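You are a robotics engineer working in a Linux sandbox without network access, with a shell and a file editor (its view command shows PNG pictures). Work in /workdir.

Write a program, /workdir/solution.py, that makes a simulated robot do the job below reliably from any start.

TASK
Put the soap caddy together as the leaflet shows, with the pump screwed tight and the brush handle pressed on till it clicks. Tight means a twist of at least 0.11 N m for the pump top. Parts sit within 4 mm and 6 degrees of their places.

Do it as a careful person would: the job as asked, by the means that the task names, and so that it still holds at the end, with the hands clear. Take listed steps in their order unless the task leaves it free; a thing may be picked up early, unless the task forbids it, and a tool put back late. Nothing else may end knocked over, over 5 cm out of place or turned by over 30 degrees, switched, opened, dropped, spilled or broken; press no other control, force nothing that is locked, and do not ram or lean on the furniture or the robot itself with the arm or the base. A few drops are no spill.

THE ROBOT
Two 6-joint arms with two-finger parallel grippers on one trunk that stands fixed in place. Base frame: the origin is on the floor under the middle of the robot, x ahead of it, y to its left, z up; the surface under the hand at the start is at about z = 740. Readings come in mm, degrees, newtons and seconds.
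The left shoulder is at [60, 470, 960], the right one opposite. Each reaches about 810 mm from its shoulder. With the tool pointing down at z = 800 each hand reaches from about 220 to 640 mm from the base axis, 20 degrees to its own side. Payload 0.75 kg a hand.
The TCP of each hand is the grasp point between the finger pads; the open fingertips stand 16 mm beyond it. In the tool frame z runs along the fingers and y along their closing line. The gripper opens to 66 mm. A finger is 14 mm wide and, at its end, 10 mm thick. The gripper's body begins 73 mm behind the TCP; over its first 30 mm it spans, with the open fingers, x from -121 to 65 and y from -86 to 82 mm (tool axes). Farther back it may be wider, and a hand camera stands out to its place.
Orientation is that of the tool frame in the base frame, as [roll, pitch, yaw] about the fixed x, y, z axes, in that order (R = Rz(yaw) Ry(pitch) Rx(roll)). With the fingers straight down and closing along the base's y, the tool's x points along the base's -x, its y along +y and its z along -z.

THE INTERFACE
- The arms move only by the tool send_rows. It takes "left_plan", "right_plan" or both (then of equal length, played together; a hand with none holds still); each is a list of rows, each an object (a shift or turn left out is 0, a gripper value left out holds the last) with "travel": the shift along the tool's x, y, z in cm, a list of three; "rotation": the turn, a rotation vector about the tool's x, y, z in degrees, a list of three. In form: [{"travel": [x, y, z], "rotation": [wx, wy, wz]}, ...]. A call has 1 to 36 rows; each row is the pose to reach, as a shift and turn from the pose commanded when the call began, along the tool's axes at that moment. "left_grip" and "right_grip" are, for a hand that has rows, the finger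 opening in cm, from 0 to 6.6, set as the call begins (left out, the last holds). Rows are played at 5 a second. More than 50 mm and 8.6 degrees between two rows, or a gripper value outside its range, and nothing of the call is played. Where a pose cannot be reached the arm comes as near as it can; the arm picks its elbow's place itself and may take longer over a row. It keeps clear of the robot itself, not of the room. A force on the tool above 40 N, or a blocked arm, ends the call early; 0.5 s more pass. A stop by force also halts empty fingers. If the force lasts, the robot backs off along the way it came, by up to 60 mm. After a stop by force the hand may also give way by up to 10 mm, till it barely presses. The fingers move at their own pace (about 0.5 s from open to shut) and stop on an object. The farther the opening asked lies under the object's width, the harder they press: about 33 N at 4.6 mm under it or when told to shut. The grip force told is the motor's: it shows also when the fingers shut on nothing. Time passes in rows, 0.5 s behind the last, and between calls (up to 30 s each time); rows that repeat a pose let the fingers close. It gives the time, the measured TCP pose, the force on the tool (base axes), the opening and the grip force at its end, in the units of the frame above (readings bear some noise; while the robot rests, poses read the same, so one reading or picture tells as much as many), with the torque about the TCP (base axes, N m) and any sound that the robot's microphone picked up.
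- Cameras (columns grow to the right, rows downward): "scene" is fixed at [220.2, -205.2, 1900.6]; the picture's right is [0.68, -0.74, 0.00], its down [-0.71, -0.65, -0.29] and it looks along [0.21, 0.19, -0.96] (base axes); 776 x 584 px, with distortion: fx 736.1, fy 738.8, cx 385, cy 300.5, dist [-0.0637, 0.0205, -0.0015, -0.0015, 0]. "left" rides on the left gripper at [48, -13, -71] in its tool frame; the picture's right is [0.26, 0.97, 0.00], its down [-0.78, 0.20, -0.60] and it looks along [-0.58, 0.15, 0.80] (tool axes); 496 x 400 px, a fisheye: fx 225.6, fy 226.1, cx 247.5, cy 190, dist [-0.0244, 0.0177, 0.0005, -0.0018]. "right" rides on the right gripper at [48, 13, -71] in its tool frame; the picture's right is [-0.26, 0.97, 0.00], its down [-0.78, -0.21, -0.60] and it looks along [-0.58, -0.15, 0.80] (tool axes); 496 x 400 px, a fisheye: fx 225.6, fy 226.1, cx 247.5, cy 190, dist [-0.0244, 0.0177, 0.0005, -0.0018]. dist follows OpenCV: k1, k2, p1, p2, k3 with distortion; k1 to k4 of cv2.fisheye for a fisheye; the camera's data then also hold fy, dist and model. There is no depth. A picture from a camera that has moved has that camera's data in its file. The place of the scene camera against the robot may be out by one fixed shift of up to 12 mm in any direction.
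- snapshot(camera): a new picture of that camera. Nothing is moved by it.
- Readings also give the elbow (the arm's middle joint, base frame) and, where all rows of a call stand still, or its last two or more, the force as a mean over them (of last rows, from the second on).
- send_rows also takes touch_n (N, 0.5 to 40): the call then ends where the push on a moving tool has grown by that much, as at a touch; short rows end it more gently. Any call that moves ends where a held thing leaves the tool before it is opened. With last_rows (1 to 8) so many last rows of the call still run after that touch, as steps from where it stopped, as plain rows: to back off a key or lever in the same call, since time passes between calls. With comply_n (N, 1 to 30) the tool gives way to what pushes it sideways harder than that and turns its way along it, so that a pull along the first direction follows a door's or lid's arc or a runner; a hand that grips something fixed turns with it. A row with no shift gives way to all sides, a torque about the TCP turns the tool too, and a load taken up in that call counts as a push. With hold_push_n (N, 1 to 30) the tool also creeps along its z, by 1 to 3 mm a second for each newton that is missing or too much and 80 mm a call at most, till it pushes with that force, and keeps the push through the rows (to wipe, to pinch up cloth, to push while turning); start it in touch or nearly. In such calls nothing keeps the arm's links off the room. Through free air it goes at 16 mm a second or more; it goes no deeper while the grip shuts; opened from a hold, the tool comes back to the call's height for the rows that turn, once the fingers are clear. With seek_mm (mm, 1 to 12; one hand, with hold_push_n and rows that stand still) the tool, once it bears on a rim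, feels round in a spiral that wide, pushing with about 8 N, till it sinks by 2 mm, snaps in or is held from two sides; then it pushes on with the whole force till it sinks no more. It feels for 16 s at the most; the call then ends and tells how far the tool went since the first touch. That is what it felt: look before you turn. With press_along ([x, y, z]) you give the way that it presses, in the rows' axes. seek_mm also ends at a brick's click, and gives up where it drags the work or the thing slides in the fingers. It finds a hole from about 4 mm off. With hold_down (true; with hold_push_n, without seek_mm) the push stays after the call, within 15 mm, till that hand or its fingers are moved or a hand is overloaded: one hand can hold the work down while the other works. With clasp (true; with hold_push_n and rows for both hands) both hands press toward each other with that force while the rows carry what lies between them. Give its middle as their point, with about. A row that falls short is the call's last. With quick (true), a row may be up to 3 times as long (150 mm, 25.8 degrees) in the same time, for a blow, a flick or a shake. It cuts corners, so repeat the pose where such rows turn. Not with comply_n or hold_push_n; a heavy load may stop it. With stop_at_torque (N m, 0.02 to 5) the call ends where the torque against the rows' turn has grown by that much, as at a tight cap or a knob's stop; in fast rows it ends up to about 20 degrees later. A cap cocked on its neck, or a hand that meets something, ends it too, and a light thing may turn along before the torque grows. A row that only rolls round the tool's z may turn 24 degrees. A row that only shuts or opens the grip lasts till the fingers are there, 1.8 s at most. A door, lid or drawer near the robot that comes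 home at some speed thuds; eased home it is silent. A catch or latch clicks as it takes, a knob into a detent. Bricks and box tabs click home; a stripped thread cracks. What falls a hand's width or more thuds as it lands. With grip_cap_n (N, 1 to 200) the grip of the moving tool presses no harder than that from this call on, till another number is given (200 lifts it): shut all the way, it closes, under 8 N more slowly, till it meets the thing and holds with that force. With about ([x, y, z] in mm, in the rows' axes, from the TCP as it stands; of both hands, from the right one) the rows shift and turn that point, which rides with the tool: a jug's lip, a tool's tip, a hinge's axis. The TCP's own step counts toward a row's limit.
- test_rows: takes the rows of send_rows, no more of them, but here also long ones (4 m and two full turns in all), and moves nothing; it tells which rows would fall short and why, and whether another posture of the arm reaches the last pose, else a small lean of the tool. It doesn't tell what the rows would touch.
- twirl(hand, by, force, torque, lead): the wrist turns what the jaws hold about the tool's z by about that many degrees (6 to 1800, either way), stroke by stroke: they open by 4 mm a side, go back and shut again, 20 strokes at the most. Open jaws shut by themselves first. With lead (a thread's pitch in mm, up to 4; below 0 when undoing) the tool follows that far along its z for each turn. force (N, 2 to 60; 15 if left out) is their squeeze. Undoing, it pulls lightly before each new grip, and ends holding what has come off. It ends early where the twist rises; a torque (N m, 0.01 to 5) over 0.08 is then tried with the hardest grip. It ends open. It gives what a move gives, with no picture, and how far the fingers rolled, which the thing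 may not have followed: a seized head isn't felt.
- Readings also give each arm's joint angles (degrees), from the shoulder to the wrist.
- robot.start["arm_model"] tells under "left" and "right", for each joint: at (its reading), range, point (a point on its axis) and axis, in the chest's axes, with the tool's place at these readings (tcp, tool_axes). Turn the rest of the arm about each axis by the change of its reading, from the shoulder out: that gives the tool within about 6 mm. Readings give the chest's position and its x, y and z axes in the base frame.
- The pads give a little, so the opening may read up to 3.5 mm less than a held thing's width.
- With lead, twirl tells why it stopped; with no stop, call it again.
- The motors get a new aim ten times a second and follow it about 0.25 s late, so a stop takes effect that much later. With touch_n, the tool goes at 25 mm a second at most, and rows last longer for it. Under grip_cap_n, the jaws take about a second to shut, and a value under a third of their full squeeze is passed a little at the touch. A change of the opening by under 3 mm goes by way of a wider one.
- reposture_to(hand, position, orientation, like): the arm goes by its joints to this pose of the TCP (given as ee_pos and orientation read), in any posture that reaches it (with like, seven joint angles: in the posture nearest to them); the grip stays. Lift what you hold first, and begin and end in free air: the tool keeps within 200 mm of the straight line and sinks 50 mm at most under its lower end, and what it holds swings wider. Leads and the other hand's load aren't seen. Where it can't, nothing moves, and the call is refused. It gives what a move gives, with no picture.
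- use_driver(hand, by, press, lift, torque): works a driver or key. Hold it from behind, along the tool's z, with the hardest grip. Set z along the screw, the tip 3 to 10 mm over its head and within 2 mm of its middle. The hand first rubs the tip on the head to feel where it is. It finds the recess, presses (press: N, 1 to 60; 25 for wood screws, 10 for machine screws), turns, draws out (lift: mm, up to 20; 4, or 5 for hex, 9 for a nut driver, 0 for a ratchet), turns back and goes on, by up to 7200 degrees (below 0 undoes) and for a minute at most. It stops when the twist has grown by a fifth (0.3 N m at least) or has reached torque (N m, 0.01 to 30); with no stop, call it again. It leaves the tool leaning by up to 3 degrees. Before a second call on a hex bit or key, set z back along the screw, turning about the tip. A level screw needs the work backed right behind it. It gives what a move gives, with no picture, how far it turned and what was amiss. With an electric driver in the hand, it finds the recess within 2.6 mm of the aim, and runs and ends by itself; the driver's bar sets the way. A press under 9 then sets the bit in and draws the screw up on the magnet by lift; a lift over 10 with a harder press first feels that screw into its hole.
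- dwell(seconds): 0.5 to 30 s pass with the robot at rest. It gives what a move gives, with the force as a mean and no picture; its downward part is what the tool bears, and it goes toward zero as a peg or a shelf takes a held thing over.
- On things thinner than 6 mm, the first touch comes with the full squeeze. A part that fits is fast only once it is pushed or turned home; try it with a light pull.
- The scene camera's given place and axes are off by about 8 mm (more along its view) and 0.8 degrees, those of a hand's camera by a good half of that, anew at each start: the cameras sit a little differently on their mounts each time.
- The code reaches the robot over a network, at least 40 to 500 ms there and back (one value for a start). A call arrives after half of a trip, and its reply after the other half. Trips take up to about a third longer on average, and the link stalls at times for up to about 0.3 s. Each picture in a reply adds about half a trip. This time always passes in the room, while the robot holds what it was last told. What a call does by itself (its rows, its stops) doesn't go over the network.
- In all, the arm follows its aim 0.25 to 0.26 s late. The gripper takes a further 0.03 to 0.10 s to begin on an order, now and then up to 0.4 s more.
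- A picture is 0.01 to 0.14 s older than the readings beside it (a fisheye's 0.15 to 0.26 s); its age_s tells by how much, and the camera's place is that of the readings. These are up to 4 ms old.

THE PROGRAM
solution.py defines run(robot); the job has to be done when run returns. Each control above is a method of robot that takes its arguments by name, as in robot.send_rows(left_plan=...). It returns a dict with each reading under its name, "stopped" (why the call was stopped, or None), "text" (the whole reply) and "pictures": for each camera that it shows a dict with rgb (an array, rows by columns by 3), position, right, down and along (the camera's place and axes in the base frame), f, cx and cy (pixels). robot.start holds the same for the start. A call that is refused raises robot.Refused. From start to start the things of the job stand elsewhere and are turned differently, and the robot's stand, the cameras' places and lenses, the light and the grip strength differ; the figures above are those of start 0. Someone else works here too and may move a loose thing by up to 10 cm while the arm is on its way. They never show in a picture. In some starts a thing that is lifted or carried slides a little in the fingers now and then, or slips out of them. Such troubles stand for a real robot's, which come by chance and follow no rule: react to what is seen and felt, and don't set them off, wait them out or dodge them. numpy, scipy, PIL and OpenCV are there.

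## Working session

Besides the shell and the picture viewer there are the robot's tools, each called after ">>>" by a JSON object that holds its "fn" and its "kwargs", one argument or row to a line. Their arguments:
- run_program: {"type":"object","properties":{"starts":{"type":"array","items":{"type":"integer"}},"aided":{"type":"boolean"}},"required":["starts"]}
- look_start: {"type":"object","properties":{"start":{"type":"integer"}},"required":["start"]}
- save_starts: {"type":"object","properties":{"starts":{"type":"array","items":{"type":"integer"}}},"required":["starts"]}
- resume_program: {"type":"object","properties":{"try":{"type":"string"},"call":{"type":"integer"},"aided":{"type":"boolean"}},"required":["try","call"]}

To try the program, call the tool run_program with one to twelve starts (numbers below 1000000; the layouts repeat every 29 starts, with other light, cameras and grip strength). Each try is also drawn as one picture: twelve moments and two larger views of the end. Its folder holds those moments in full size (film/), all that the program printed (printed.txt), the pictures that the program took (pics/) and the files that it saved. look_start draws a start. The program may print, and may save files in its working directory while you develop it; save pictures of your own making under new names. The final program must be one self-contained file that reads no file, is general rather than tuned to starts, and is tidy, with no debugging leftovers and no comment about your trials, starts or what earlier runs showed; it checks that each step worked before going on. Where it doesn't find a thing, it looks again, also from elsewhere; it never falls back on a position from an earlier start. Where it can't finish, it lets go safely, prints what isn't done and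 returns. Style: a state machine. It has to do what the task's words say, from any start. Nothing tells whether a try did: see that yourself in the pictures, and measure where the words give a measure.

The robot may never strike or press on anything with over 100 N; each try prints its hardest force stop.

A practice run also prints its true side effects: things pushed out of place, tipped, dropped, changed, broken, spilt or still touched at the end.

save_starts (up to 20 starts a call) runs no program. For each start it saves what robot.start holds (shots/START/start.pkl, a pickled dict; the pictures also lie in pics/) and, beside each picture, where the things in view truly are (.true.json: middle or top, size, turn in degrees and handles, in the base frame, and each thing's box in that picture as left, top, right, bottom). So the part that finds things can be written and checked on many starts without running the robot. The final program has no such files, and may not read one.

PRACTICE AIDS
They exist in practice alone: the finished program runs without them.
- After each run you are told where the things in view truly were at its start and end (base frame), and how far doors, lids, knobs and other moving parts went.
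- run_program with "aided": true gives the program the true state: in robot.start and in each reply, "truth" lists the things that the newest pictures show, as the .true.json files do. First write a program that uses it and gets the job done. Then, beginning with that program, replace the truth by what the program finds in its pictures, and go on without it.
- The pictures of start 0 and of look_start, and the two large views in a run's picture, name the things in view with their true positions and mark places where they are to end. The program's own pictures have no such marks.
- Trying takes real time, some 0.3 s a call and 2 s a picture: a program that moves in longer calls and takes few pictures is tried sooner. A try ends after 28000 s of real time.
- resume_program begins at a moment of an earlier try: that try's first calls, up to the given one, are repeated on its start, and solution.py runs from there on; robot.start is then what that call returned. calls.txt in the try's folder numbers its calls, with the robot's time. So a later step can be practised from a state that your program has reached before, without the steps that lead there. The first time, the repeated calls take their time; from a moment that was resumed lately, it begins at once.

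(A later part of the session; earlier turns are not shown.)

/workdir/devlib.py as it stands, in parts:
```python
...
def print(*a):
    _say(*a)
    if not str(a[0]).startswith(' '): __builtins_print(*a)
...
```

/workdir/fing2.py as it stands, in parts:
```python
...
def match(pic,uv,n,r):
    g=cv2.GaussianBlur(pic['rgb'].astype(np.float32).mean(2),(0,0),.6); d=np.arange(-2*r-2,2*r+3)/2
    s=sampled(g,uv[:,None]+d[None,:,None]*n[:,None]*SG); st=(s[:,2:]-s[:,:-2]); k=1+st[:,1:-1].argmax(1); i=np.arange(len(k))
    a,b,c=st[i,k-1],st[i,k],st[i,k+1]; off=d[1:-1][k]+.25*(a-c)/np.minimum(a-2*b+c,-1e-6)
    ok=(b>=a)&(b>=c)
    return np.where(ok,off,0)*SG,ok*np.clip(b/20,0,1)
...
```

```bash
cd /workdir; grep -v -E '^    arrive|^   look' runs/031_start3/trace.txt | head -50 | cut -c1-220; echo ======; grep -v -E '^    arrive' runs/031_start48/trace.txt | head -50 | cut -c1-220
```

```text
0 survey None t=0 real=0
3 calibrate None t=8 real=120
17 choose None t=82 real=203
18 approach grid t=82 real=230 left cost 4.9 z [-0.4  0.  -0.9] at [ 6.7  0.  17.7] w 57.8 to dish False
24 grip grid t=104 real=261
  width 57.0 of 57.8 [-0.6  2.  -0.  -0.4 -0.   0.1]
28 lift grid t=113 real=269
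   adopt grid [0.51] [0. 0. 0. 0. 0. 0.]
In lift: OpenCV(4.12.0) /io/opencv/modules/imgproc/src/imgwarp.cpp:1703: error: (-215:Assertion failed) !_map1.empty() in function 'remap'

  Traceback (most recent call last):
  File "solution.py", line 2004, in run
    state = state()
  File "solution.py", line 2532, in g
    return f(self)
  File "solution.py", line 2225, in lift
    rig.look([hand], name)
    ~~~~~~~~^^^^^^^^^^^^^^
  File "solution.py", line 1954, in look
    return self.observe(self.views(*cameras), *names)
           ~~~~~~~~~~~~^^^^^^^^^^^^^^^^^^^^^^^^^^^^^^
  File "solution.py", line 1947, in observe
    if not world.regain(views, name):
           ~~~~~~~~~~~~^^^^^^^^^^^^^
  File "solution.py", line 1187, in regain
    or self.adopt(views, name, [M] + self.strayed(views, name), holder, sigma, max(now + 0.08, GOOD_FIT)) or now > FAIR_FIT
                                     ~~~~~~~~~~~~^^^^^^^^^^^^^
  File "solution.py", line 1116, in strayed
    scores = sum(view.outline_match(SHAPES[name], poses, shifts, self.parts([name] + self.riders(name))) for view in views)
  File "solution.py", line 1116, in <genexpr>
    scores = sum(view.outline_match(SHAPES[name], poses, shifts, self.parts([name] + self.riders(name))) for view in views)
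                 ~~~~~~~~~~~~~~~~~~^^^^^^^^^^^^^^^^^^^^^^^^^^^^^^^^^^^^^^^^^^^^^^^^^^^^^^^^^^^^^^^^^^^^^
  File "solution.py", line 689, in outline_match
    met = (sampled(tensor, uv) * np.c_[ty * ty - tx * tx, -2 * tx * ty]).sum(2)
           ~~~~~~~^^^^^^^^^^^^
  File "solution.py", line 526, in sampled
    return cv2.remap(image, uv[..., 0], uv[..., 1], cv2.INTER_LINEAR, borderMode=cv2.BORDER_REPLICATE)
           ~~~~~~~~~^^^^^^^^^^^^^^^^^^^^^^^^^^^^^^^^^^^^^^^^^^^^^^^^^^^^^^^^^^^^^^^^^^^^^^^^^^^^^^^^^^
cv2.error: OpenCV(4.12.0) /io/opencv/modules/imgproc/src/imgwarp.cpp:1703: error: (-215:Assertion failed) !_map1.empty() in function 'remap'


30 recover grid t=115 real=280
   adopt grid [0.35] [0. 0. 0. 0. 0. 0.]
In recover: OpenCV(4.12.0) /io/opencv/modules/imgproc/src/imgwarp.cpp:1703: error: (-215:Assertion failed) !_map1.empty() in function 'remap'

  Traceback (most recent call last):
  File "solution.py", line 2004, in run
    state = state()
  File "solution.py", line 2532, in g
    return f(self)
======
0 survey None t=0 real=0
3 calibrate None t=7 real=119
   look 5 left 1.6s dish 0.89/1 frame 0.95/5 rail 0.99/6 grid 0.91/1 pump 0.78/1 bottle 0.76/3 stand 0.87/0
   look 7 left 1.9s dish 0.86/6 stand 0.96/7 grid 0.98/6 frame 0.96/2 rail 0.97/4 pump 0.98/4 p1 0.96/0 p2 0.97/0 handle 1.00/0
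   look 9 left 3.2s dish 0.96/4 frame 0.98/4 grid 0.98/3 rail 0.99/5 bottle 0.88/5 stand 0.88/2 pump 0.86/0
   look 12 right 3.2s stand 0.92/1 dish 0.75/0 bottle 0.90/2 head 0.98/0
In calibrate: cannot convert float NaN to integer
  Traceback (most recent call last):
  File "solution.py", line 2004, in run
    state = state()
  File "solution.py", line 2532, in g
    return f(self)
  File "solution.py", line 2113, in calibrate
    rig.observe([view])
    ~~~~~~~~~~~^^^^^^^^
  File "solution.py", line 1942, in observe
    looks = [world.look(view, names) for view in views]
             ~~~~~~~~~~^^^^^^^^^^^^^
  File "solution.py", line 2505, in l
    before=_dump(self); t=_time.time(); seen=look(self,view,first); e=next(e for e in _robot.log[::-1] if e['name']=='snapshot' and e['k']['camera']==view.camera)
                                             ~~~~^^^^^^^^^^^^^^^^^
  File "solution.py", line 1067, in look
    shares[name] = self.refine(view, name)
                   ~~~~~~~~~~~^^^^^^^^^^^^
  File "solution.py", line 1049, in refine
    share, length, x, P = self.fit(view, name, guess)
                          ~~~~~~~~^^^^^^^^^^^^^^^^^^^
  File "solution.py", line 995, in fit
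    edges = self.edges(view, name, x, reach)
  File "solution.py", line 971, in edges
    return Edges(view, self.shape(name), back @ self.where(name, x), things, reach)
  File "solution.py", line 579, in __init__
    self._find(view, [what[keep] for _, what in sides], reach)
    ~~~~~~~~~~^^^^^^^^^^^^^^^^^^^^^^^^^^^^^^^^^^^^^^^^^^^^^^^^
  File "solution.py", line 582, in _find
    d = np.arange(-2 * int(reach) - 6, 2 * int(reach) + 7) / 2
                       ~~~^^^^^^^
ValueError: cannot convert float NaN to integer

14 recover None t=69 real=189
14 choose None t=69 real=189
15 approach pump t=69 real=236 left cost 2.6 z [ 1.   0.3 -0. ] at [-11.1  -3.   38. ] w 5 to None False
   look 17 left 3.1s pump 0.90/1 dish 0.85/3 grid 1.00/3 frame 0.98/0 stand 0.84/1 p1 1.00/0 p2 0.86/0 handle 0.95/1
   look 19 left 3.6s pump 0.98/0 dish 0.85/1 grid 1.00/0 stand 0.89/0 frame 0.97/1 p1 0.96/0 p2 0.90/0
   look 21 left 3.5s pump 0.95/2 dish 0.76/1 grid 1.00/0 stand 0.94/0 p1 0.94/0 frame 1.00/1 p2 0.99/0
21 grip pump t=98 real=269
  width 3.8 of 5 [-0.1  0.  -1.   0.1 -0.  -0.2]
25 lift pump t=106 real=275
   look 27 left 0.9s pump 0.96/1 dish 0.80/0 grid 1.00/1 frame 0.98/1
  slid [ 0.5  0.1 -1.1 -0.1 -0.   0. ] sunk 6.946902967925158 7.496573836886437
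```

```bash
cd /workdir; grep -v -E '^    arrive|^   look' runs/031_start35/trace.txt | cut -c1-200
```

```text
0 survey None t=0 real=0
3 calibrate None t=8 real=122
17 choose None t=86 real=203
18 approach pump t=86 real=249 left cost 2.2 z [1.  0.3 0.2] at [-6.2 -1.7 64.9] w 29.5 to None False
24 grip pump t=113 real=281
  width 29.0 of 29.5 [0.3 0.1 1.1 0.3 0.  0.2]
29 lift pump t=125 real=291
  slid [-2.7 -0.2  1.4  0.2  1.   0.4] sunk 25.361464510595713 23.918306827716922
31 carry pump t=127 real=297
32 insert pump t=133 real=306
35 press pump t=138 real=315
36 release pump t=140 real=317
40 check pump t=147 real=325
  placed pump [-204.1  -50.1  -42.   -40.6  100.2   76.6]
41 choose pump t=147 real=330
42 approach grid t=147 real=368 left cost 12.8 z [-0.  -0.5 -0.9] at [-19.9   2.4  26. ] w 0 to None False
48 grip grid t=182 real=401
50 drag grid t=187 real=405
55 check grid t=200 real=417
  placed grid [-46.7 184.1  -9.5   0.3   0.1 -78.6]
56 choose grid t=200 real=420
57 approach grid t=200 real=425 left cost 1.9 z [ 0.3  0.  -1. ] at [-4.5  0.  18. ] w 57.8 to dish False
64 grip grid t=222 real=444
  width 57.1 of 57.8 [ 0.2  0.4  1.5  0.1  0.1 -0. ]
69 lift grid t=234 real=454
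  slid [ 0.1  0.1  1.   0.3  0.1 -0.2] sunk 10.452337314090862 9.415662867272875
71 carry grid t=236 real=459
72 watch grid t=243 real=465
73 insert grid t=262 real=502
  hover [-1.3 -0.2 21.6 -0.3 -0.1  0.3] [0.3 0.3 0.2 0.2 0.1 0.2]
  settled [ 0.3 -0.3 20.1  0.2  0.  -0.1]
  entered [-0.  -0.1 10.8  0.1  0.2 -0.2]
84 press grid t=284 real=546
  pressed [-0.6 -1.   0.8  0.  -0.1  0. ] [0.4, 0.7, 0.7] 0
87 release grid t=286 real=554
91 check grid t=295 real=565
  placed grid [-1.2 -0.9 -0.1 -0.5  0.1 -0. ]
93 choose grid t=295 real=571
93 choose grid t=295 real=571
94 approach frame t=295 real=578 left cost 0.6 z [-0.1  0.  -1. ] at [ 0.6  0.  46.5] w 57.8 to dish False
100 grip frame t=311 real=596
  width 57.3 of 57.8 [ 0.   1.6 -2.  -0.3  0.1  0.3]
103 lift frame t=319 real=603
  slid [-1.1  0.3 -2.1  0.3  0.2  0.1] sunk 30.532922726949288 32.70426870548754
105 carry frame t=321 real=609
106 watch frame t=327 real=619
107 insert frame t=332 real=630
  hover [-0.4  1.2 14.6  0.5 -0.1 -0. ] [0.3 0.3 0.2 0.2 0.1 0.2]
  settled [ 1.4  0.7 13.3 -0.  -0.2 -0.1]
  entered [-0.3  0.1  1.9 -0.1  0.  -0.1]
119 press frame t=357 real=679
  pressed [-0.8  0.8  0.1 -0.   0.1 -0. ] [1.7, -1.6, 1.3] 0
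122 release frame t=359 real=690
126 check frame t=368 real=703
  placed frame [-0.4  0.1 -0.2  0.  -0.1 -0. ]
128 choose frame t=368 real=709
128 choose frame t=368 real=710
129 approach partition 1 t=368 real=717 right cost 4.0 z [-0.7  0.  -0.7] at [12.6  0.  78.3] w 51 to frame False
135 grip partition 1 t=391 real=750
  width 49.9 of 51 [-0.5  1.2 -0.5 -0.   0.1 -0.1]
138 lift partition 1 t=399 real=757
  slid [-0.7 -0.3  0.3 -0.5  0.2 -0.1] sunk 6.601456790494581 6.560758761669298
140 carry partition 1 t=401 real=765
142 watch partition 1 t=412 real=782
143 insert partition 1 t=422 real=805
  hover [ 0.7  1.2 64.3 -0.1 -0.3  0.4] [0.3 0.3 0.2 0.2 0.2 0.3]
  settled [-0.9  0.2 62.3 -0.1  0.1  0. ]
  entered [-1.7  0.5 56.9 -0.   0.7 -0.2]
155 press partition 1 t=448 real=864
  pressed [-14.6   2.   40.5   0.9   3.6  -0.6] [-0.2, -1.2, 6.8] 0
  pressed [-14.4   0.3  41.8  -0.8   6.    0.2] [-3.5, -6.6, 13.6] 0
In press: the partition 1 doesn't go home
161 recover partition 1 t=456 real=893
163 choose partition 1 t=462 real=904
163 carry partition 1 t=462 real=910
164 insert partition 1 t=471 real=926
167 press partition 1 t=476 real=935
168 release partition 1 t=478 real=939
172 check partition 1 t=485 real=950
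  placed partition 1 [ 72.  234.7 -17.1 102.1 -39.7 102.3]
173 choose partition 1 t=485 real=954
174 approach partition 1 t=485 real=979 left cost 23.2 z [-0.9 -0.5  0.2] at [20.4 25.7 60.4] w 0 to None False
181 grip partition 1 t=522 real=1012
184 drag partition 1 t=529 real=1019
190 check partition 1 t=546 real=1039
  placed partition 1 [ 79.9 158.4 -16.4 -47.9 -80.7 -47.4]
191 choose partition 1 t=546 real=1042
192 approach partition 1 t=546 real=1064 left cost 24.6 z [ 0.9 -0.5  0. ] at [-20.4  21.   55.4] w 0 to None False
198 grip partition 1 t=574 real=1096
200 drag partition 1 t=580 real=1101
In drag: the left arm doesn't reach
201 recover partition 1 t=582 real=1103
204 choose partition 1 t=586 real=1109
205 approach partition 1 t=586 real=1132 left cost 26.9 z [ 0.9 -0.5  0. ] at [-20.5   3.1  44.3] w 0 to None False
211 grip partition 1 t=615 real=1162
213 drag partition 1 t=621 real=1166
In drag: the left arm doesn't reach
214 recover partition 1 t=623 real=1169
217 choose partition 1 t=627 real=1175
218 approach partition 1 t=627 real=1198 left cost 30.2 z [ 0.9 -0.5 -0.2] at [-20.5  25.6  65.7] w 0 to None False
224 grip partition 1 t=654 real=1222
226 drag partition 1 t=659 real=1226
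231 check partition 1 t=674 real=1241
  placed partition 1 [-11.3 102.9 -16.1 -29.1 -86.5 -29. ]
232 choose partition 1 t=674 real=1243
233 approach partition 1 t=674 real=1254 left cost 7.5 z [ 0.9  0.  -0.4] at [-15.2   0.   72.7] w 51 to frame False
240 grip partition 1 t=697 real=1275
  width 49.9 of 51 [-0.8  0.6  0.  -0.  -0.2  0.1]
245 lift partition 1 t=710 real=1283
  slid [ 0.7 -0.3 -0.5 -0.3 -0.5  0.1] sunk 5.099019131829984 5.409860424642943
247 carry partition 1 t=712 real=1289
248 watch partition 1 t=721 real=1299
250 insert partition 1 t=740 real=1331
   adopt frame [0.31] [-0.2  0.1  0.  -0.   0.  -0.1]
   adopt frame [0.4, 0.93, 0.93, 0.34, 0.34, 0.43] [ 16.5  13.1  13.2   4.2   0.2 171. ]
In insert: the left arm has no clear way
253 recover partition 1 t=755 real=1356
254 choose partition 1 t=755 real=1360
254 carry partition 1 t=755 real=1365
255 insert partition 1 t=770 real=1381
258 press partition 1 t=774 real=1387
259 release partition 1 t=776 real=1390
263 check partition 1 t=782 real=1396
  placed partition 1 [  2.6 291.5 -15.5  94.3  49.3 -93.7]
264 choose partition 1 t=782 real=1398
265 approach partition 1 t=782 real=1422 left cost 33.6 z [ 0.9  0.  -0.4] at [-15.2   0.   43.7] w 51 to None True
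271 grip partition 1 t=814 real=1443
  width 49.9 of 51 [-1.  -0.5  0.5  0.1  0.1  0.4]
275 lift partition 1 t=823 real=1449
  slid [ 0.4  0.1  0.7  0.1 -0.7  0.4] sunk 6.912268307860419 6.260309769255976
277 carry partition 1 t=825 real=1453
279 approach partition 1 t=831 real=1460 right cost 6.4 z [-0.7  0.  -0.7] at [12.6  0.  78.3] w 51 to frame False
283 grip partition 1 t=841 real=1477
  width 49.6 of 51 [-0.3 -0.1  0.2 -0.4 -0.1  0.3]
289 lift partition 1 t=853 real=1490
  slid [-0.9  0.8  0.7  0.6 -0.7 -0.2] sunk 6.141320946265822 6.560758761669298
290 carry partition 1 t=853 real=1492
292 watch partition 1 t=866 real=1508
293 insert partition 1 t=877 real=1527
In insert: the right arm has no clear way
296 recover partition 1 t=885 real=1538
297 choose partition 1 t=885 real=1540
297 carry partition 1 t=885 real=1544
298 insert partition 1 t=898 real=1558
301 press partition 1 t=902 real=1565
302 release partition 1 t=904 real=1567
306 check partition 1 t=910 real=1572
  placed partition 1 [333.1 181.4 -17.9   0.1  -0.7  54.5]
307 choose partition 1 t=910 real=1574
Giving up: no way is left to move the partition 1
308 finish partition 1 t=910 real=1579
Not done: partition 1, partition 2, bottle, pump, head, handle, rail.
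```

View /workdir/runs/031_start35/film.png

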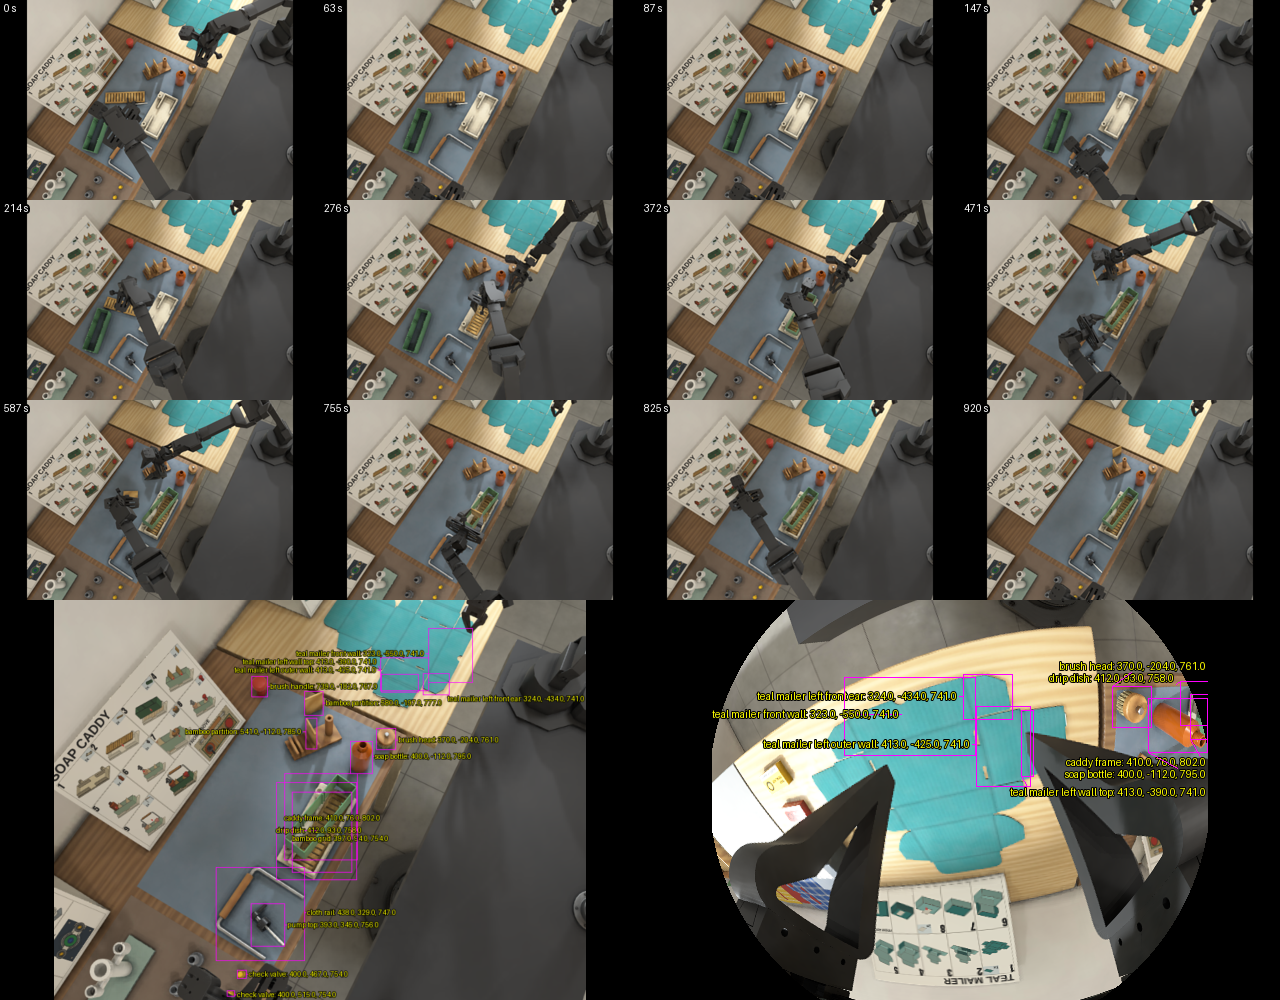

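```bash
cd /workdir; cat > ent.py <<'E'
import sys,re
for d in sys.argv[1:]:
    name=None; o=[]
    for l in open(d+'/trace.txt'):
        m=re.match(r'\d+ (\w+) (.*?) t=',l)
        if m: name=m[2]
        if l.startswith('  settled'): s=l[10:].strip()
        if l.startswith('  entered'): o.append((name,s,l[10:].strip()))
        if l.startswith('  pressed'): o[-1]+=(l[10:].split(']')[0]+']',)
    for r in o: print(r[0][:11].ljust(11),d[-5:],*r[1:])
E
python ent.py runs/030* runs/031* | sort | cut -c1-190 | grep -v -E '^(grid|frame)'
```

```text
bottle      art22 [ 0.6 -0.8 77.4 -0.1  0.1  0. ] [ 0.3 -0.  69.6  0.1  0.2  0. ] [-0.8  1.8  0.6  0.6  0.2 -0. ]
bottle      art22 [ 0.7 -0.3 76.4 -0.  -0.1  0. ] [-0.4 -0.8 68.3 -0.1  0.1 -0. ] [-1.5  1.   0.5  0.2  0.1 -0. ]
bottle      art30 [ 0.7  0.3 77.3  0.1  0.1  0. ] [ 0.7  0.3 67.6  0.1  0.   0. ] [ 0.4  0.9  1.4  0.3 -0.1 -0. ]
bottle      art34 [ 0.3 -0.2 76.3 -0.1 -0.  -0. ] [ 0.6 -1.3 66.6 -0.2 -0.1 -0. ] [-2.  -1.7  1.  -0.5  0.1 -0. ]
bottle      art40 [ 0.3  1.  75.4 -0.1  0.  -0. ] [-0.7  1.6 68.9  0.   0.3  0. ] [ 0.4 -1.5  1.4 -1.5 -2.   0. ]
bottle      art42 [ 0.3  0.2 76.8 -0.1 -0.1  0. ] [ 0.5 -0.  67.6 -0.1 -0.2  0. ] [ 1.5 -0.5 -0.3 -0.2 -0.3  0. ]
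bottle      tart7 [-0.1 -0.1 75.6 -0.1 -0.   0. ] [ 0.3 -0.  68.  -0.1 -0.1  0. ] [0.1 1.7 0.4 0.3 0.4 0. ]
handle      art22 [ 0.1 -0.1 14.5  0.2 -0.1 -0. ] [-0.1 -0.3  4.9  0.1 -0.1  0. ] [-0.4 -0.1  1.2 -0.  -0.3  0. ]
handle      art22 [-0.3 -0.1 15.9 -0.  -0.1  0. ] [ 0.4  0.3  5.2  0.1 -0.2  0. ] [ 1.1  0.4  1.7  0.6 -0.4  0. ]
handle      art30 [ 0.1  0.1 15.2 -0.  -0.1  0. ] [ 2.3 -0.9 11.4 -0.2 -0.6  0. ]
handle      art30 [ 0.3  0.4 14.6  0.2  0.  -0. ] [ 3.4 -1.  11.2 -0.3 -0.6  0. ]
handle      art30 [ 0.9 -0.5 15.2  0.1  0.1  0. ] [ 1.3 -0.2  7.6  0.1  0.1  0. ] [ 2.5 -3.5  3.3 -0.6 -0.9  0. ]
handle      art40 [ 0.1 -0.4 16.1 -0.1 -0.1 -0. ] [ 0.4 -0.1  6.  -0.1 -0.1 -0. ] [ 0.5  0.1  1.7  0.1 -0.1  0. ]
handle      art42 [-0.2 -0.4 16.5  0.   0.  -0. ] [ 0.5 -1.   5.1  0.1 -0.2  0. ] [ 1.   0.1  0.9  0.5 -0.5  0. ]
head        art22 [ 0.5 -0.1 64.  -0.  -0.1  0. ] [-0.3  0.  53.7  0.   0.  -0. ] [ 0.7  0.9  0.2  0.4  0.  -0. ]
head        art22 [-0.2  0.5 62.7 -0.1 -0.2 -0. ] [ 0.2  0.1 53.6 -0.1 -0.1 -0. ] [ 0.1  0.1 -1.  -0.5 -0.4 -0. ]
head        art30 [-0.2 -0.1 61.9 -0.1 -0.1 -0. ] [-0.9  0.3 53.5 -0.1 -0.2 -0. ] [ 0.7 -0.1 -0.3  0.5  0.5 -0. ]
head        art40 [ 0.6  0.2 63.8 -0.1  0.1  0. ] [-0.   0.4 52.8 -0.   0.1  0. ] [-0.7  0.9 -0.3 -0.2 -0.8  0. ]
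head        art42 [-0.4 -0.8 62.4  0.1 -0.  -0. ] [ 0.2 -0.3 54.9  0.2 -0.1  0. ] [-0.2 -1.9  0.9 -0.1  0.4  0. ]
partition 1 art22 [ 0.3 -0.5 63.6  0.  -0.1 -0.3] [-0.4  0.  55.6  0.2  0.1  0.1] [-0.2  0.5  0.9  0.4  0.   0.2]
partition 1 art22 [-0.4  0.1 61.7 -0.1 -0.1 -0. ] [-0.3 -0.4 53.  -0.2 -0.2  0.2] [-0.1  0.   0.1 -0.2  0.3  0. ]
partition 1 art30 [-0.5 -0.6 62.5 -0.   0.2  0.1] [-0.7  0.7 53.8  0.1  0.1 -0.1] [-0.1  0.3  3.5  0.6 -0.3  0.3]
partition 1 art34 [-0.2 -0.2 63.8  0.   0.2 -0. ] [-0.5 -0.3 55.9 -0.1  0.1 -0.1] [ 0.3 -1.1  2.  -0.6 -0.1 -0. ]
partition 1 art35 [-0.9  0.2 62.3 -0.1  0.1  0. ] [-1.7  0.5 56.9 -0.   0.7 -0.2] [-14.6   2.   40.5   0.9   3.6  -0.6] [-14.4   0.3  41.8  -0.8   6.    0.2]
partition 1 art40 [ 0.6  0.6 62.5 -0.  -0.1 -0.2] [ 0.6  0.4 53.1 -0.1 -0.  -0.3] [-0.5 -0.6 -0.2  0.2  1.2  0.3]
partition 1 art42 [ 0.2  0.3 63.   0.1 -0.1  0. ] [ 0.   0.2 53.6 -0.  -0.1  0. ] [ 0.4 -0.5  0.4 -0.  -0.1 -0.1]
partition 1 tart3 [ 0.3  0.2 63.9  0.3  0.2 -0. ] [ 1.2 -0.1 57.2 -0.5 -0.4  0.3] [ 2.4  0.3 14.  -0.4 -1.2 -0.2] [ 2.1  0.6 13.9 -0.1 -0.9 -0.2]
partition 1 tart7 [ 0.   0.4 62.5  0.1 -0.  -0.1] [-0.5 -0.3 52.8 -0.1  0.2 -0.2] [-0.4 -0.  -0.6  0.1  0.1 -0.2]
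partition 2 art22 [-0.1  0.  62.5  0.1  0.1 -0.1] [-0.2 -0.  53.6  0.1  0.2 -0.1] [-0.1  0.   0.4  0.5  0.3 -0. ]
partition 2 art22 [-0.5 -0.2 63.8  0.2 -0.  -0.2] [-0.3 -0.1 53.8 -0.  -0.1 -0. ] [-0.2  0.4  0.5  0.4 -0.  -0.3]
partition 2 art30 [ 0.1 -0.3 63.5  0.2  0.1 -0. ] [-0.   0.2 54.   0.3 -0.2  0.3] [ 0.3 -1.2  0.1 -0.5  0.2  0.1]
partition 2 art34 [ 0.1 -0.4 61.8 -0.1 -0.2  0.1] [-0.2  0.  53.5  0.1  0.2 -0.1] [ 0.2 -0.7 -0.  -0.4  0.3 -0. ]
partition 2 art40 [ 1.4  0.4 64.   0.2 -0.   0.1] [ 0.1  0.3 53.2  0.   0.1 -0.3] [ 0.7  0.1 -1.1  0.6 -0.6  0.1]
partition 2 art42 [-0.1 -0.1 64.2  0.2  0.1 -0.1] [-0.1 -0.8 52.   0.1 -0.   0. ] [ 0.7 -0.9 -0.7 -0.7 -0.2 -0.2]
partition 2 tart7 [ 0.4 -0.4 63.8  0.2  0.1  0. ] [ 0.4 -0.7 51.1 -0.1 -0.5  0.2] [ 0.1 -0.5  0.  -0.4 -0.5 -0.2]
pump        art22 [ 0.1  0.3 66.1  0.  -0.1 -0. ] [-0.8  0.  56.3 -0.1  0.  -0. ]
pump        art22 [-0.3 -0.1  8.3 -0.1  0.1 -0. ] [0.5 0.3 0.6 0.  0.1 0. ] [ 0.2  1.8  0.7  1.5  0.3 -0. ]
pump        art22 [-0.3 -0.5 64.7  0.2 -0.2 -0. ] [-0.6 -0.4 55.9  0.   0.2  0. ]
pump        art22 [-0.6  0.1 66.   0.2 -0.1 -0. ] [-0.2  0.  56.2  0.  -0.1  0. ]
pump        art22 [-1.   0.   7.8  0.1  0.2  0. ] [ 2.  -0.4  0.7 -0.1 -0.4  0. ] [1.5 1.5 0.2 1.7 0.  0. ]
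pump        art30 [-0.  -0.9  9.4 -0.1  0.2 -0. ] [-0.8 -0.9  2.5 -0.1  0.2 -0. ] [-0.3 -1.1  1.8 -0.5  0.3  0. ]
pump        art30 [-0.1 -0.3 65.3  0.1 -0.   0. ] [ 0.1 -0.7 55.8 -0.1 -0.2 -0. ]
pump        art40 [ 0.1  0.1 10.  -0.3 -0.2  0. ] [ 0.9 -0.6  0.8 -0.2 -0.2  0. ] [ 0.5 -1.5  0.9 -0.2 -0.1  0. ]
pump        art40 [ 0.9 -1.1 66.2 -0.1  0.1 -0. ] [ 0.2 -0.7 55.5 -0.1 -0.1  0. ]
pump        art42 [-0.3 -0.4 65.2  0.1  0.2 -0. ] [ 0.  -0.2 55.8  0.1  0.2 -0. ]
pump        art42 [0.4 0.4 9.  0.3 0.  0. ] [1.2 0.7 0.2 0.4 0.  0. ] [-1.4 -0.4  0.5 -0.3  1.4 -0. ]
pump        tart7 [ 0.1  0.4 65.5  0.1 -0.  -0. ] [-0.8  0.1 55.5 -0.1 -0.1  0. ]
pump        tart7 [ 4.2  2.  14.3  0.6 -1.5 -0. ] [ 6.4  4.  13.6  1.3 -3.5 -0.1]
pump        tart7 [ 4.7  1.5 16.   0.8 -1.4 -0. ] [ 7.8  4.  14.8  1.7 -4.3 -0.1]
pump        tart7 [ 6.6  2.5 17.2  0.8 -2.4 -0. ] [ 8.2  4.4 16.6  1.4 -4.6 -0.1]
pump        tart7 [ 7.8  3.3 20.6  1.  -3.  -0. ] [10.   5.1 20.7  1.5 -4.7 -0.1]
pump        tart7 [-0.5  0.1 64.9 -0.2  0.1 -0. ] [-0.6 -0.3 56.2 -0.1 -0.   0. ]
pump        tart7 [-0.7  0.3  8.9 -0.1  0.1 -0. ] [ 0.2  0.6  0.5 -0.2  0.  -0. ] [ 0.  -0.1 -0.  -0.9  0.1 -0. ]
rail        art22 [ 0.1 -0.4 29.8 -0.1 -0.1 -0.1] [-0.8 -1.1 19.9 -0.2  0.   0.1] [-2.2 16.  14.1  2.1  0.4  0.3] [-1.7 22.4 13.   2.8  0.3  0.3]
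rail        art22 [ 0.2  0.6 29.   0.   0.  -0.1] [ 0.1 -0.4 19.4  0.  -0.  -0.2] [-2.7 14.3 14.8  2.   0.6 -0.1] [-1.7 18.1 13.9  2.6  0.2  0.1]
rail        art22 [ 0.6  0.  27.9 -0.3 -0.  -0.1] [-1.8  3.3 25.5  0.5  0.3  0.4]
rail        art22 [ 0.6 -0.2 29.1 -0.2 -0.1 -0.1] [-0.4  0.  19.4 -0.   0.1 -0.3] [-5.1 13.8 15.1  2.   0.7  0.5] [-4.5 17.8 14.1  2.4  0.5  0.6]
rail        art22 [ 1.  -1.1 28.4 -0.2 -0.3 -0.1] [-0.4 -1.5 19.3 -0.1 -0.   0.1] [-4.8 12.8 15.3  1.9  0.9  0.7] [-4.3 16.7 14.6  2.2  0.8  0.8]
rail        art22 [-0.1  0.4 29.   0.1  0.2 -0.3] [-1.6 -0.1 19.4  0.1  0.5 -0.2] [-2.9 14.2 14.8  1.8  0.3  0.5] [-2.3 16.6 14.3  2.1  0.2  0.5]
rail        art22 [-0.1 -1.7 28.5 -0.1 -0.1  0.1] [-1.3 -1.5 18.5 -0.2  0.1  0.2] [-3.6 14.3 14.9  1.9  0.4  0.2] [-2.8 16.7 14.4  2.3  0.4  0.3]
rail        art22 [-0.2 -0.3 26.6  0.   0.1 -0. ] [ 1.8  0.1 21.   0.2 -0.5  0.1] [ -1.1  -5.  -11.6  -0.7  -0.6   1.2] [ -1.2  -7.7 -14.1  -0.4  -0.2   2.2]
rail        art22 [-0.2 -1.3 29.5 -0.1 -0.1 -0.1] [-1.1 -1.8 19.2 -0.2  0.1  0.2] [-5.  13.3 15.3  2.   0.8  0.7] [-4.2 17.9 14.2  2.6  0.4  0.7]
rail        art22 [-0.3 -0.3 28.   0.1  0.2 -0.1] [-0.6 -0.3 23.   0.2  0.2  0. ] [ 0.3 -0.3  0.   0.1 -0.   0. ]
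rail        art22 [-0.4 -0.  31.1 -0.1 -0.2  0.1] [-0.5  0.8 19.8  0.1 -0.2  0.2] [ -2.1  -3.3 -12.   -0.6  -0.1   1.8] [ -0.  -14.7 -23.7  -0.8  -0.3   3.6]
rail        art22 [-0.4 -0.1 28.1 -0.2 -0.1 -0. ] [-0.5 -0.7 19.3 -0.2  0.1  0.1] [-2.6 12.2 15.   1.6  0.3  0.3] [-2.  15.4 14.5  2.1  0.1  0.5]
rail        art30 [-1.1  0.1 28.   0.   0.2 -0.3] [-0.  -0.1 22.   0.1 -0.1 -0. ] [ 0.1 -0.6 -0.5 -0.5  0.3 -0.2]
rail        art40 [-0.1 -0.2 29.  -0.   0.2  0.1] [ 1.2  0.6 22.1  0.2 -0.1 -0.1] [ 1.1  1.7 -0.7  1.   0.1  0.2]
rail        art42 [ 1.   0.1 29.6  0.1 -0.2 -0.1] [ 0.5  0.2 20.4  0.2 -0.1  0.3] [ 0.6  0.  -0.5 -0.1  0.1  0. ]
```

```bash
cd /workdir; grep -n 'approach head' runs/031_start30/trace.txt | head -2; awk '/approach head/{f=1} f' runs/031_start30/trace.txt | grep -v -E '^    arrive' | cut -c1-190 | head -120
```

```text
287:349 approach head t=892 real=1655 right cost 4.1 z [ 0.2 -0.  -1. ] at [-2.   0.  47.8] w 9.2 to frame False
349 approach head t=892 real=1655 right cost 4.1 z [ 0.2 -0.  -1. ] at [-2.   0.  47.8] w 9.2 to frame False
   look 351 right 0.9s head 0.99/0 stand 0.96/1 dish 0.82/1 frame 0.82/0 handle 0.99/2
   look 353 right 0.4s head 0.95/1 stand 0.79/1
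   look 355 right 0.7s head 0.95/0 stand 0.68/0
355 grip head t=912 real=1675
  width 10.8 of 9.2 [ 0.9 -1.6 -1.   0.1  0.2 -0.1]
359 lift head t=920 real=1682
   look 361 right 0.5s head 0.91/1 stand 0.66/0
  slid [ 1.1 -0.2 -2.  -0.2 -1.4 -0.1] sunk 9.069815179777429 11.215224258835022
361 carry head t=922 real=1686
364 watch head t=938 real=1704
365 insert head t=949 real=1722
   look 366 right 1.2s frame 0.90/1 head 0.96/1 stand 0.92/1 dish 0.95/1 p2 0.96/6
   look 367 left 1.0s frame 0.97/1 head 0.86/4 dish 0.98/4 stand 0.96/10 p2 0.99/2
   look 370 right 1.6s frame 0.96/1 head 0.94/0 stand 0.95/0 dish 0.95/1 p2 0.97/2
   look 371 left 2.4s frame 0.98/1 head 0.92/0 dish 0.99/2 stand 0.95/1 p2 0.99/1
  hover [ 0.2 -0.3 64.9  0.1 -0.2  0. ] [0.3 0.3 0.2 0.3 0.3 1.6]
  settled [-0.2 -0.1 61.9 -0.1 -0.1 -0. ]
  entered [-0.9  0.3 53.5 -0.1 -0.2 -0. ]
375 press head t=969 real=1753
   look 377 right 0.9s frame 0.92/1 p2 0.95/0 dish 0.91/1 stand 0.91/1 head 0.90/2
   look 378 left 0.5s dish 0.98/3 frame 0.98/0 stand 0.95/2 p2 0.99/0
  pressed [ 0.7 -0.1 -0.3  0.5  0.5 -0. ] [0.2, 0.0, 1.5] 0
378 release head t=970 real=1761
382 check head t=979 real=1771
   look 383 right 1.0s frame 0.98/1 head 0.92/3 stand 0.94/0 dish 0.96/0 p2 0.96/1
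   look 384 left 0.9s frame 0.98/1 head - dish 0.99/2 stand 0.95/2 p2 0.98/0
  placed head [ 0.7  0.3  0.5 -0.2  0.6  0. ]
384 choose head t=979 real=1775
384 choose head t=979 real=1775
385 approach handle t=979 real=1785 right cost 0.9 z [ 0.  0. -1.] at [ 0.   0.  52.5] w 39.6 to head False
   look 387 right 0.9s handle 1.00/1 stand 0.89/1 dish 0.89/4 frame 0.76/0
   look 389 right 0.4s handle 1.00/1 stand 0.88/0 dish 0.76/1
   look 391 right 0.8s handle 1.00/0 stand 0.92/0 dish 0.73/1
391 grip handle t=1000 real=1806
  width 38.3 of 39.6 [ 0.7  0.3  0.6 -0.   0.2 -0.1]
394 lift handle t=1006 real=1811
   look 396 right 0.7s handle 0.97/0 dish 0.79/1 stand 0.91/1
  slid [ 0.9  0.5 -0.2 -0.2 -0.1 -0.1] sunk 17.88280368335281 18.0
396 carry handle t=1008 real=1815
397 watch handle t=1014 real=1821
398 insert handle t=1021 real=1832
   look 399 right 1.8s handle 0.92/0 head 0.67/3 dish 0.94/2 frame 0.86/7 stand 0.95/3 rail 0.98/2
   look 400 left 1.3s handle 0.91/1 head - dish 0.98/1 frame 0.96/1 stand 0.95/0 p1 0.98/5 p2 0.94/0
   look 403 right 1.6s handle 0.86/0 head 0.78/3 dish 0.91/2 frame 0.83/5 stand 0.98/0 rail 0.97/0
   look 404 left 1.6s handle 0.88/9 head - dish 0.96/4 frame 0.96/0 stand 0.93/3 p1 0.98/3 p2 0.99/1
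  hover [ 0.3  2.8 15.8 -0.4 -0.1 -0. ] [0.4 0.4 0.4 0.5 0.5 3.4]
  settled [ 0.3  0.4 14.6  0.2  0.  -0. ]
  entered [ 3.4 -1.  11.2 -0.3 -0.6  0. ]
   look 408 right 1.4s handle 0.87/4 head 0.75/0 dish 0.92/1 frame 0.84/6 stand 0.97/0 rail 0.98/0
   look 409 left 1.2s handle 0.79/3 head - dish 0.98/1 frame 0.96/0 stand 0.93/1 p1 0.98/2 p2 0.98/0
  hover [-3.2  0.5 15.8  0.9  2.5  0. ] [0.4 0.5 0.4 0.6 0.6 3.4]
  settled [ 0.1  0.1 15.2 -0.  -0.1  0. ]
  entered [ 2.3 -0.9 11.4 -0.2 -0.6  0. ]
   look 413 right 1.2s handle 0.81/3 head 0.63/2 dish 0.92/1 frame 0.87/8 stand 0.96/0 rail 0.98/0
   look 414 left 2.0s handle 0.82/2 head - dish 0.95/1 frame 0.97/1 stand 0.94/0 p1 0.99/3 p2 0.98/0
   adopt head [0.86] [ 1.4 -1.2 -4.8 -3.2 -2.8  0. ]
  hover [-0.5 -1.2 20.7  3.9  5.1  0.1] [0.8 1.1 1.1 2.5 1.8 3.5]
  settled [ 0.9 -0.5 15.2  0.1  0.1  0. ]
  entered [ 1.3 -0.2  7.6  0.1  0.1  0. ]
420 press handle t=1064 real=1906
   look 422 right 1.6s dish 0.90/0 frame 0.88/8 handle 0.57/2 stand 0.94/0 rail 0.96/0 p2 0.86/0
   look 423 left 1.6s dish 0.97/1 frame 0.96/1 stand 0.93/1 p1 0.99/0 p2 0.96/0
  pressed [ 2.5 -3.5  3.3 -0.6 -0.9  0. ] [2.1, 3.4, 24.8] 1
424 release handle t=1072 real=1923
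428 check handle t=1078 real=1930
   look 429 right 1.9s handle 0.81/6 head - dish 0.93/3 frame 0.81/1 stand 0.98/2 pump 0.83/2 rail 0.98/0 p2 0.90/0
   look 430 left 1.5s handle 0.85/0 head - dish 0.95/1 frame 0.97/1 stand 0.93/0 p1 0.99/1 p2 0.95/0
  placed handle [ 0.8 -0.   0.5 -0.2 -0.8  0. ]
430 choose handle t=1078 real=1936
430 choose handle t=1078 real=1936
431 approach rail t=1078 real=1968 left cost 4.9 z [-0.6  0.8 -0. ] at [  5.4  -7.8 135.2] w 18 to dish False
   look 433 left 1.2s rail 0.99/2 dish 0.97/2 frame 1.00/0
   look 435 left 0.3s rail 0.94/0
   look 437 left 0.3s rail 1.00/1
437 grip rail t=1131 real=2012
  width 16.7 of 18 [ 0.2 -0.7 -0.1 -0.2  0.1  0.3]
442 lift rail t=1142 real=2021
   look 444 left 0.3s rail 0.98/0
  slid [ 1.2 -0.1  0.  -0.1 -0.3  0.3] sunk 28.795732222642954 28.611666476771777
444 carry rail t=1144 real=2026
446 watch rail t=1159 real=2043
448 insert rail t=1175 real=2068
   look 449 left 1.2s rail 0.97/1 dish - frame 0.87/2 handle 0.88/1 p1 0.80/0 p2 0.99/1
   look 450 right 0.9s dish 0.72/1 rail 0.92/2 frame 0.88/7 pump 0.79/1
   look 453 left 1.4s rail 0.95/0 dish 1.00/2 frame 0.92/2 p2 0.98/2 handle 0.87/2
   look 454 right 1.5s dish 0.70/0 rail 0.92/0 frame 0.93/4 pump 0.69/1
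  hover [ 0.5 -1.3 30.8 -0.1  0.   0.3] [0.3 0.3 0.2 0.2 0.2 0.1]
  settled [-1.1  0.1 28.   0.   0.2 -0.3]
  entered [-0.  -0.1 22.   0.1 -0.1 -0. ]
460 press rail t=1198 real=2106
   look 462 left 1.4s rail 0.95/2 frame 0.95/2 dish 0.96/2 handle 0.94/3 p2 0.94/3
   look 463 right 1.5s dish 0.70/0 frame 0.95/3 rail 0.91/5 pump 0.74/0
  pressed [ 0.1 -0.6 -0.5 -0.5  0.3 -0.2] [1.5, -1.5, 12.4] 1
463 release rail t=1200 real=2116
467 check rail t=1209 real=2128
   look 468 left 0.9s dish 0.89/5 rail 0.98/2 frame 0.99/3
   look 469 right 1.7s dish 0.71/1 rail 0.92/2 frame 0.95/2 pump 0.72/0
  placed rail [ 0.3 -0.2 -0.6  0.3  0.3 -0.1]
469 choose rail t=1209 real=2133
469 choose rail t=1209 real=2133
469 inspect rail t=1209 real=2133
   look 473 left 2.0s pump 0.84/1 frame 0.84/3 rail 0.97/1 bottle 0.60/0 p1 0.92/0 p2 0.79/0 handle 0.87/0 dish 0.96/0 stand 0.96/1
   look 474 right 1.2s frame 0.87/2 pump 0.91/1 rail 0.98/5 handle 0.78/5 p1 0.92/3 p2 0.96/0 bottle 0.68/1 dish 0.98/2
  inspect {'grid': array([ 2.2,  0.6, -0.3, -0.1,  0.1,  0.2]), 'frame': array([-0.7, -0.9, -0.9,  0.4,  0.1, -0.1]), 'partition 1': array([-0.2, -0.1,  0.4, -0.3, -0.1, -0.1]), 'partition 2
474 choose rail t=1239 real=2170
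Giving up: no way is left to move the head
475 finish head t=1239 real=2191
Not done: head.
```

```bash
cd /workdir; cat ov.py; cat ov2.py; sed -n 40,80p dv.py; ls runs/031_start34/ck | tail -5; tail -5 runs/031_start34/trace.txt
```

```text
# usage: ov.py run ncol scale n n n ... : overlays after each look
from dv import *
R=sys.argv[1]; nc=int(sys.argv[2]); f=float(sys.argv[3]); L=load(R)['log']; ims=[]
for a in sys.argv[4:]:
    when='before' if a.endswith('b') else 'after'; n=int(a.rstrip('br'))
    w,v=viewof(R,L,n,when)
    im=overlay(w,v,[] if a.endswith('r') else [m for m in w.base if m!='leaflet'],f)
    cv2.putText(im,a,(5,20),0,.7,(255,255,255),2); ims.append(im)
tile(ims,nc)
# usage: ov2.py ncol scale run:n ... 
from dv import *
nc=int(sys.argv[1]); f=float(sys.argv[2]); ims=[]; LL={}
for a in sys.argv[3:]:
    R,b=a.split(':'); L=LL.setdefault(R,None) or load(R)['log']; LL[R]=L
    w,v=viewof(R,L,int(b.rstrip('br')),'before' if b.endswith('b') else 'after')
    im=overlay(w,v,[] if b.endswith('r') else [m for m in w.known() if m!='leaflet'],f)
    cv2.putText(im,a,(5,20),0,.6,(255,255,255),2); ims.append(im)
tile(ims,nc)
def truth_err(w,truth):
    o={}
    for t in truth or []:
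        n=NAME.get(t['name'])
        if n=='partition' and 'size' in t:
            c=[m for m in('partition 1','partition 2') if m in w.base]
            if c: n=min(c,key=lambda m:norm(apply(w.where(m),SHAPES[m].middle)-t['centre']))
        if n in w.base and 'size' in t: o[n]=apply(w.where(n),SHAPES[n].middle)-t['centre']
    return o
import io
class _U(pickle.Unpickler):
    def persistent_load(s,n): return globals().get(n)
def undump(b):
    o=_U(io.BytesIO(b)).load()
    for w in (o,getattr(o[0],'world',None) if isinstance(o,tuple) else None):
        if isinstance(w,World) and not hasattr(w,'lost'): w.lost=[]
    return o
def ck(run,n):
    import glob
    f=sorted(glob.glob(f'/workdir/runs/{run}/ck/{n}*'))[-1]
    return undump(open(f,'rb').read())[0]
def picfile(run,L,n):
    import glob
    ns=[e['n'] for e in L if e['name']=='snapshot']; k=ns.index(n)-len(ns)
    return [f for f in sorted(glob.glob(f'/workdir/runs/{run}/pics/*.png')) if '/000_' not in f][k]
def viewof(run,L,n,when='after'):
    e=[e for e in L if e['n']==n][0]; c=e['k']['camera']; cam=dict(e['r']['pictures'][c]); cam['rgb']=cv2.imread(picfile(run,L,n))[...,::-1].copy()
    w=undump(e[when]); return w,w.view(c,cam)
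217_release.pkl
221_check.pkl
223_choose.pkl
224_finish.pkl
226_zend.pkl
223 choose bottle t=624 real=1252
223 choose bottle t=624 real=1252
Giving up: no way is left to move the pump
224 finish pump t=624 real=1266
Not done: pump, head, handle, rail.
```

```bash
cd /workdir; export OMP_NUM_THREADS=1 OPENBLAS_NUM_THREADS=1; python ov.py 031_start30 3 1.2 399 400 403r 404 408 413; grep inspect runs/031_start30/trace.txt | tail -1
```

```text
  inspect {'grid': array([ 2.2,  0.6, -0.3, -0.1,  0.1,  0.2]), 'frame': array([-0.7, -0.9, -0.9,  0.4,  0.1, -0.1]), 'partition 1': array([-0.2, -0.1,  0.4, -0.3, -0.1, -0.1]), 'partition 2': array([0.3, 0.1, 0.1, 0.1, 0.1, 0.2]), 'bottle': array([ 0. , -0.8,  0.8, -0.3,  0.1, -0. ]), 'pump': array([ 0.8, -0.1, -9.8,  0.2, -0.4, -0. ]), 'head': array([-1.9,  2.3,  2. ,  3.7,  3.6, -0.1]), 'handle': array([ 1. ,  0. ,  0.1, -0.5,  0.4, -0. ]), 'rail': array([-0.1, -0.4, -0.1,  0.5,  0.1, -0.1])}
```

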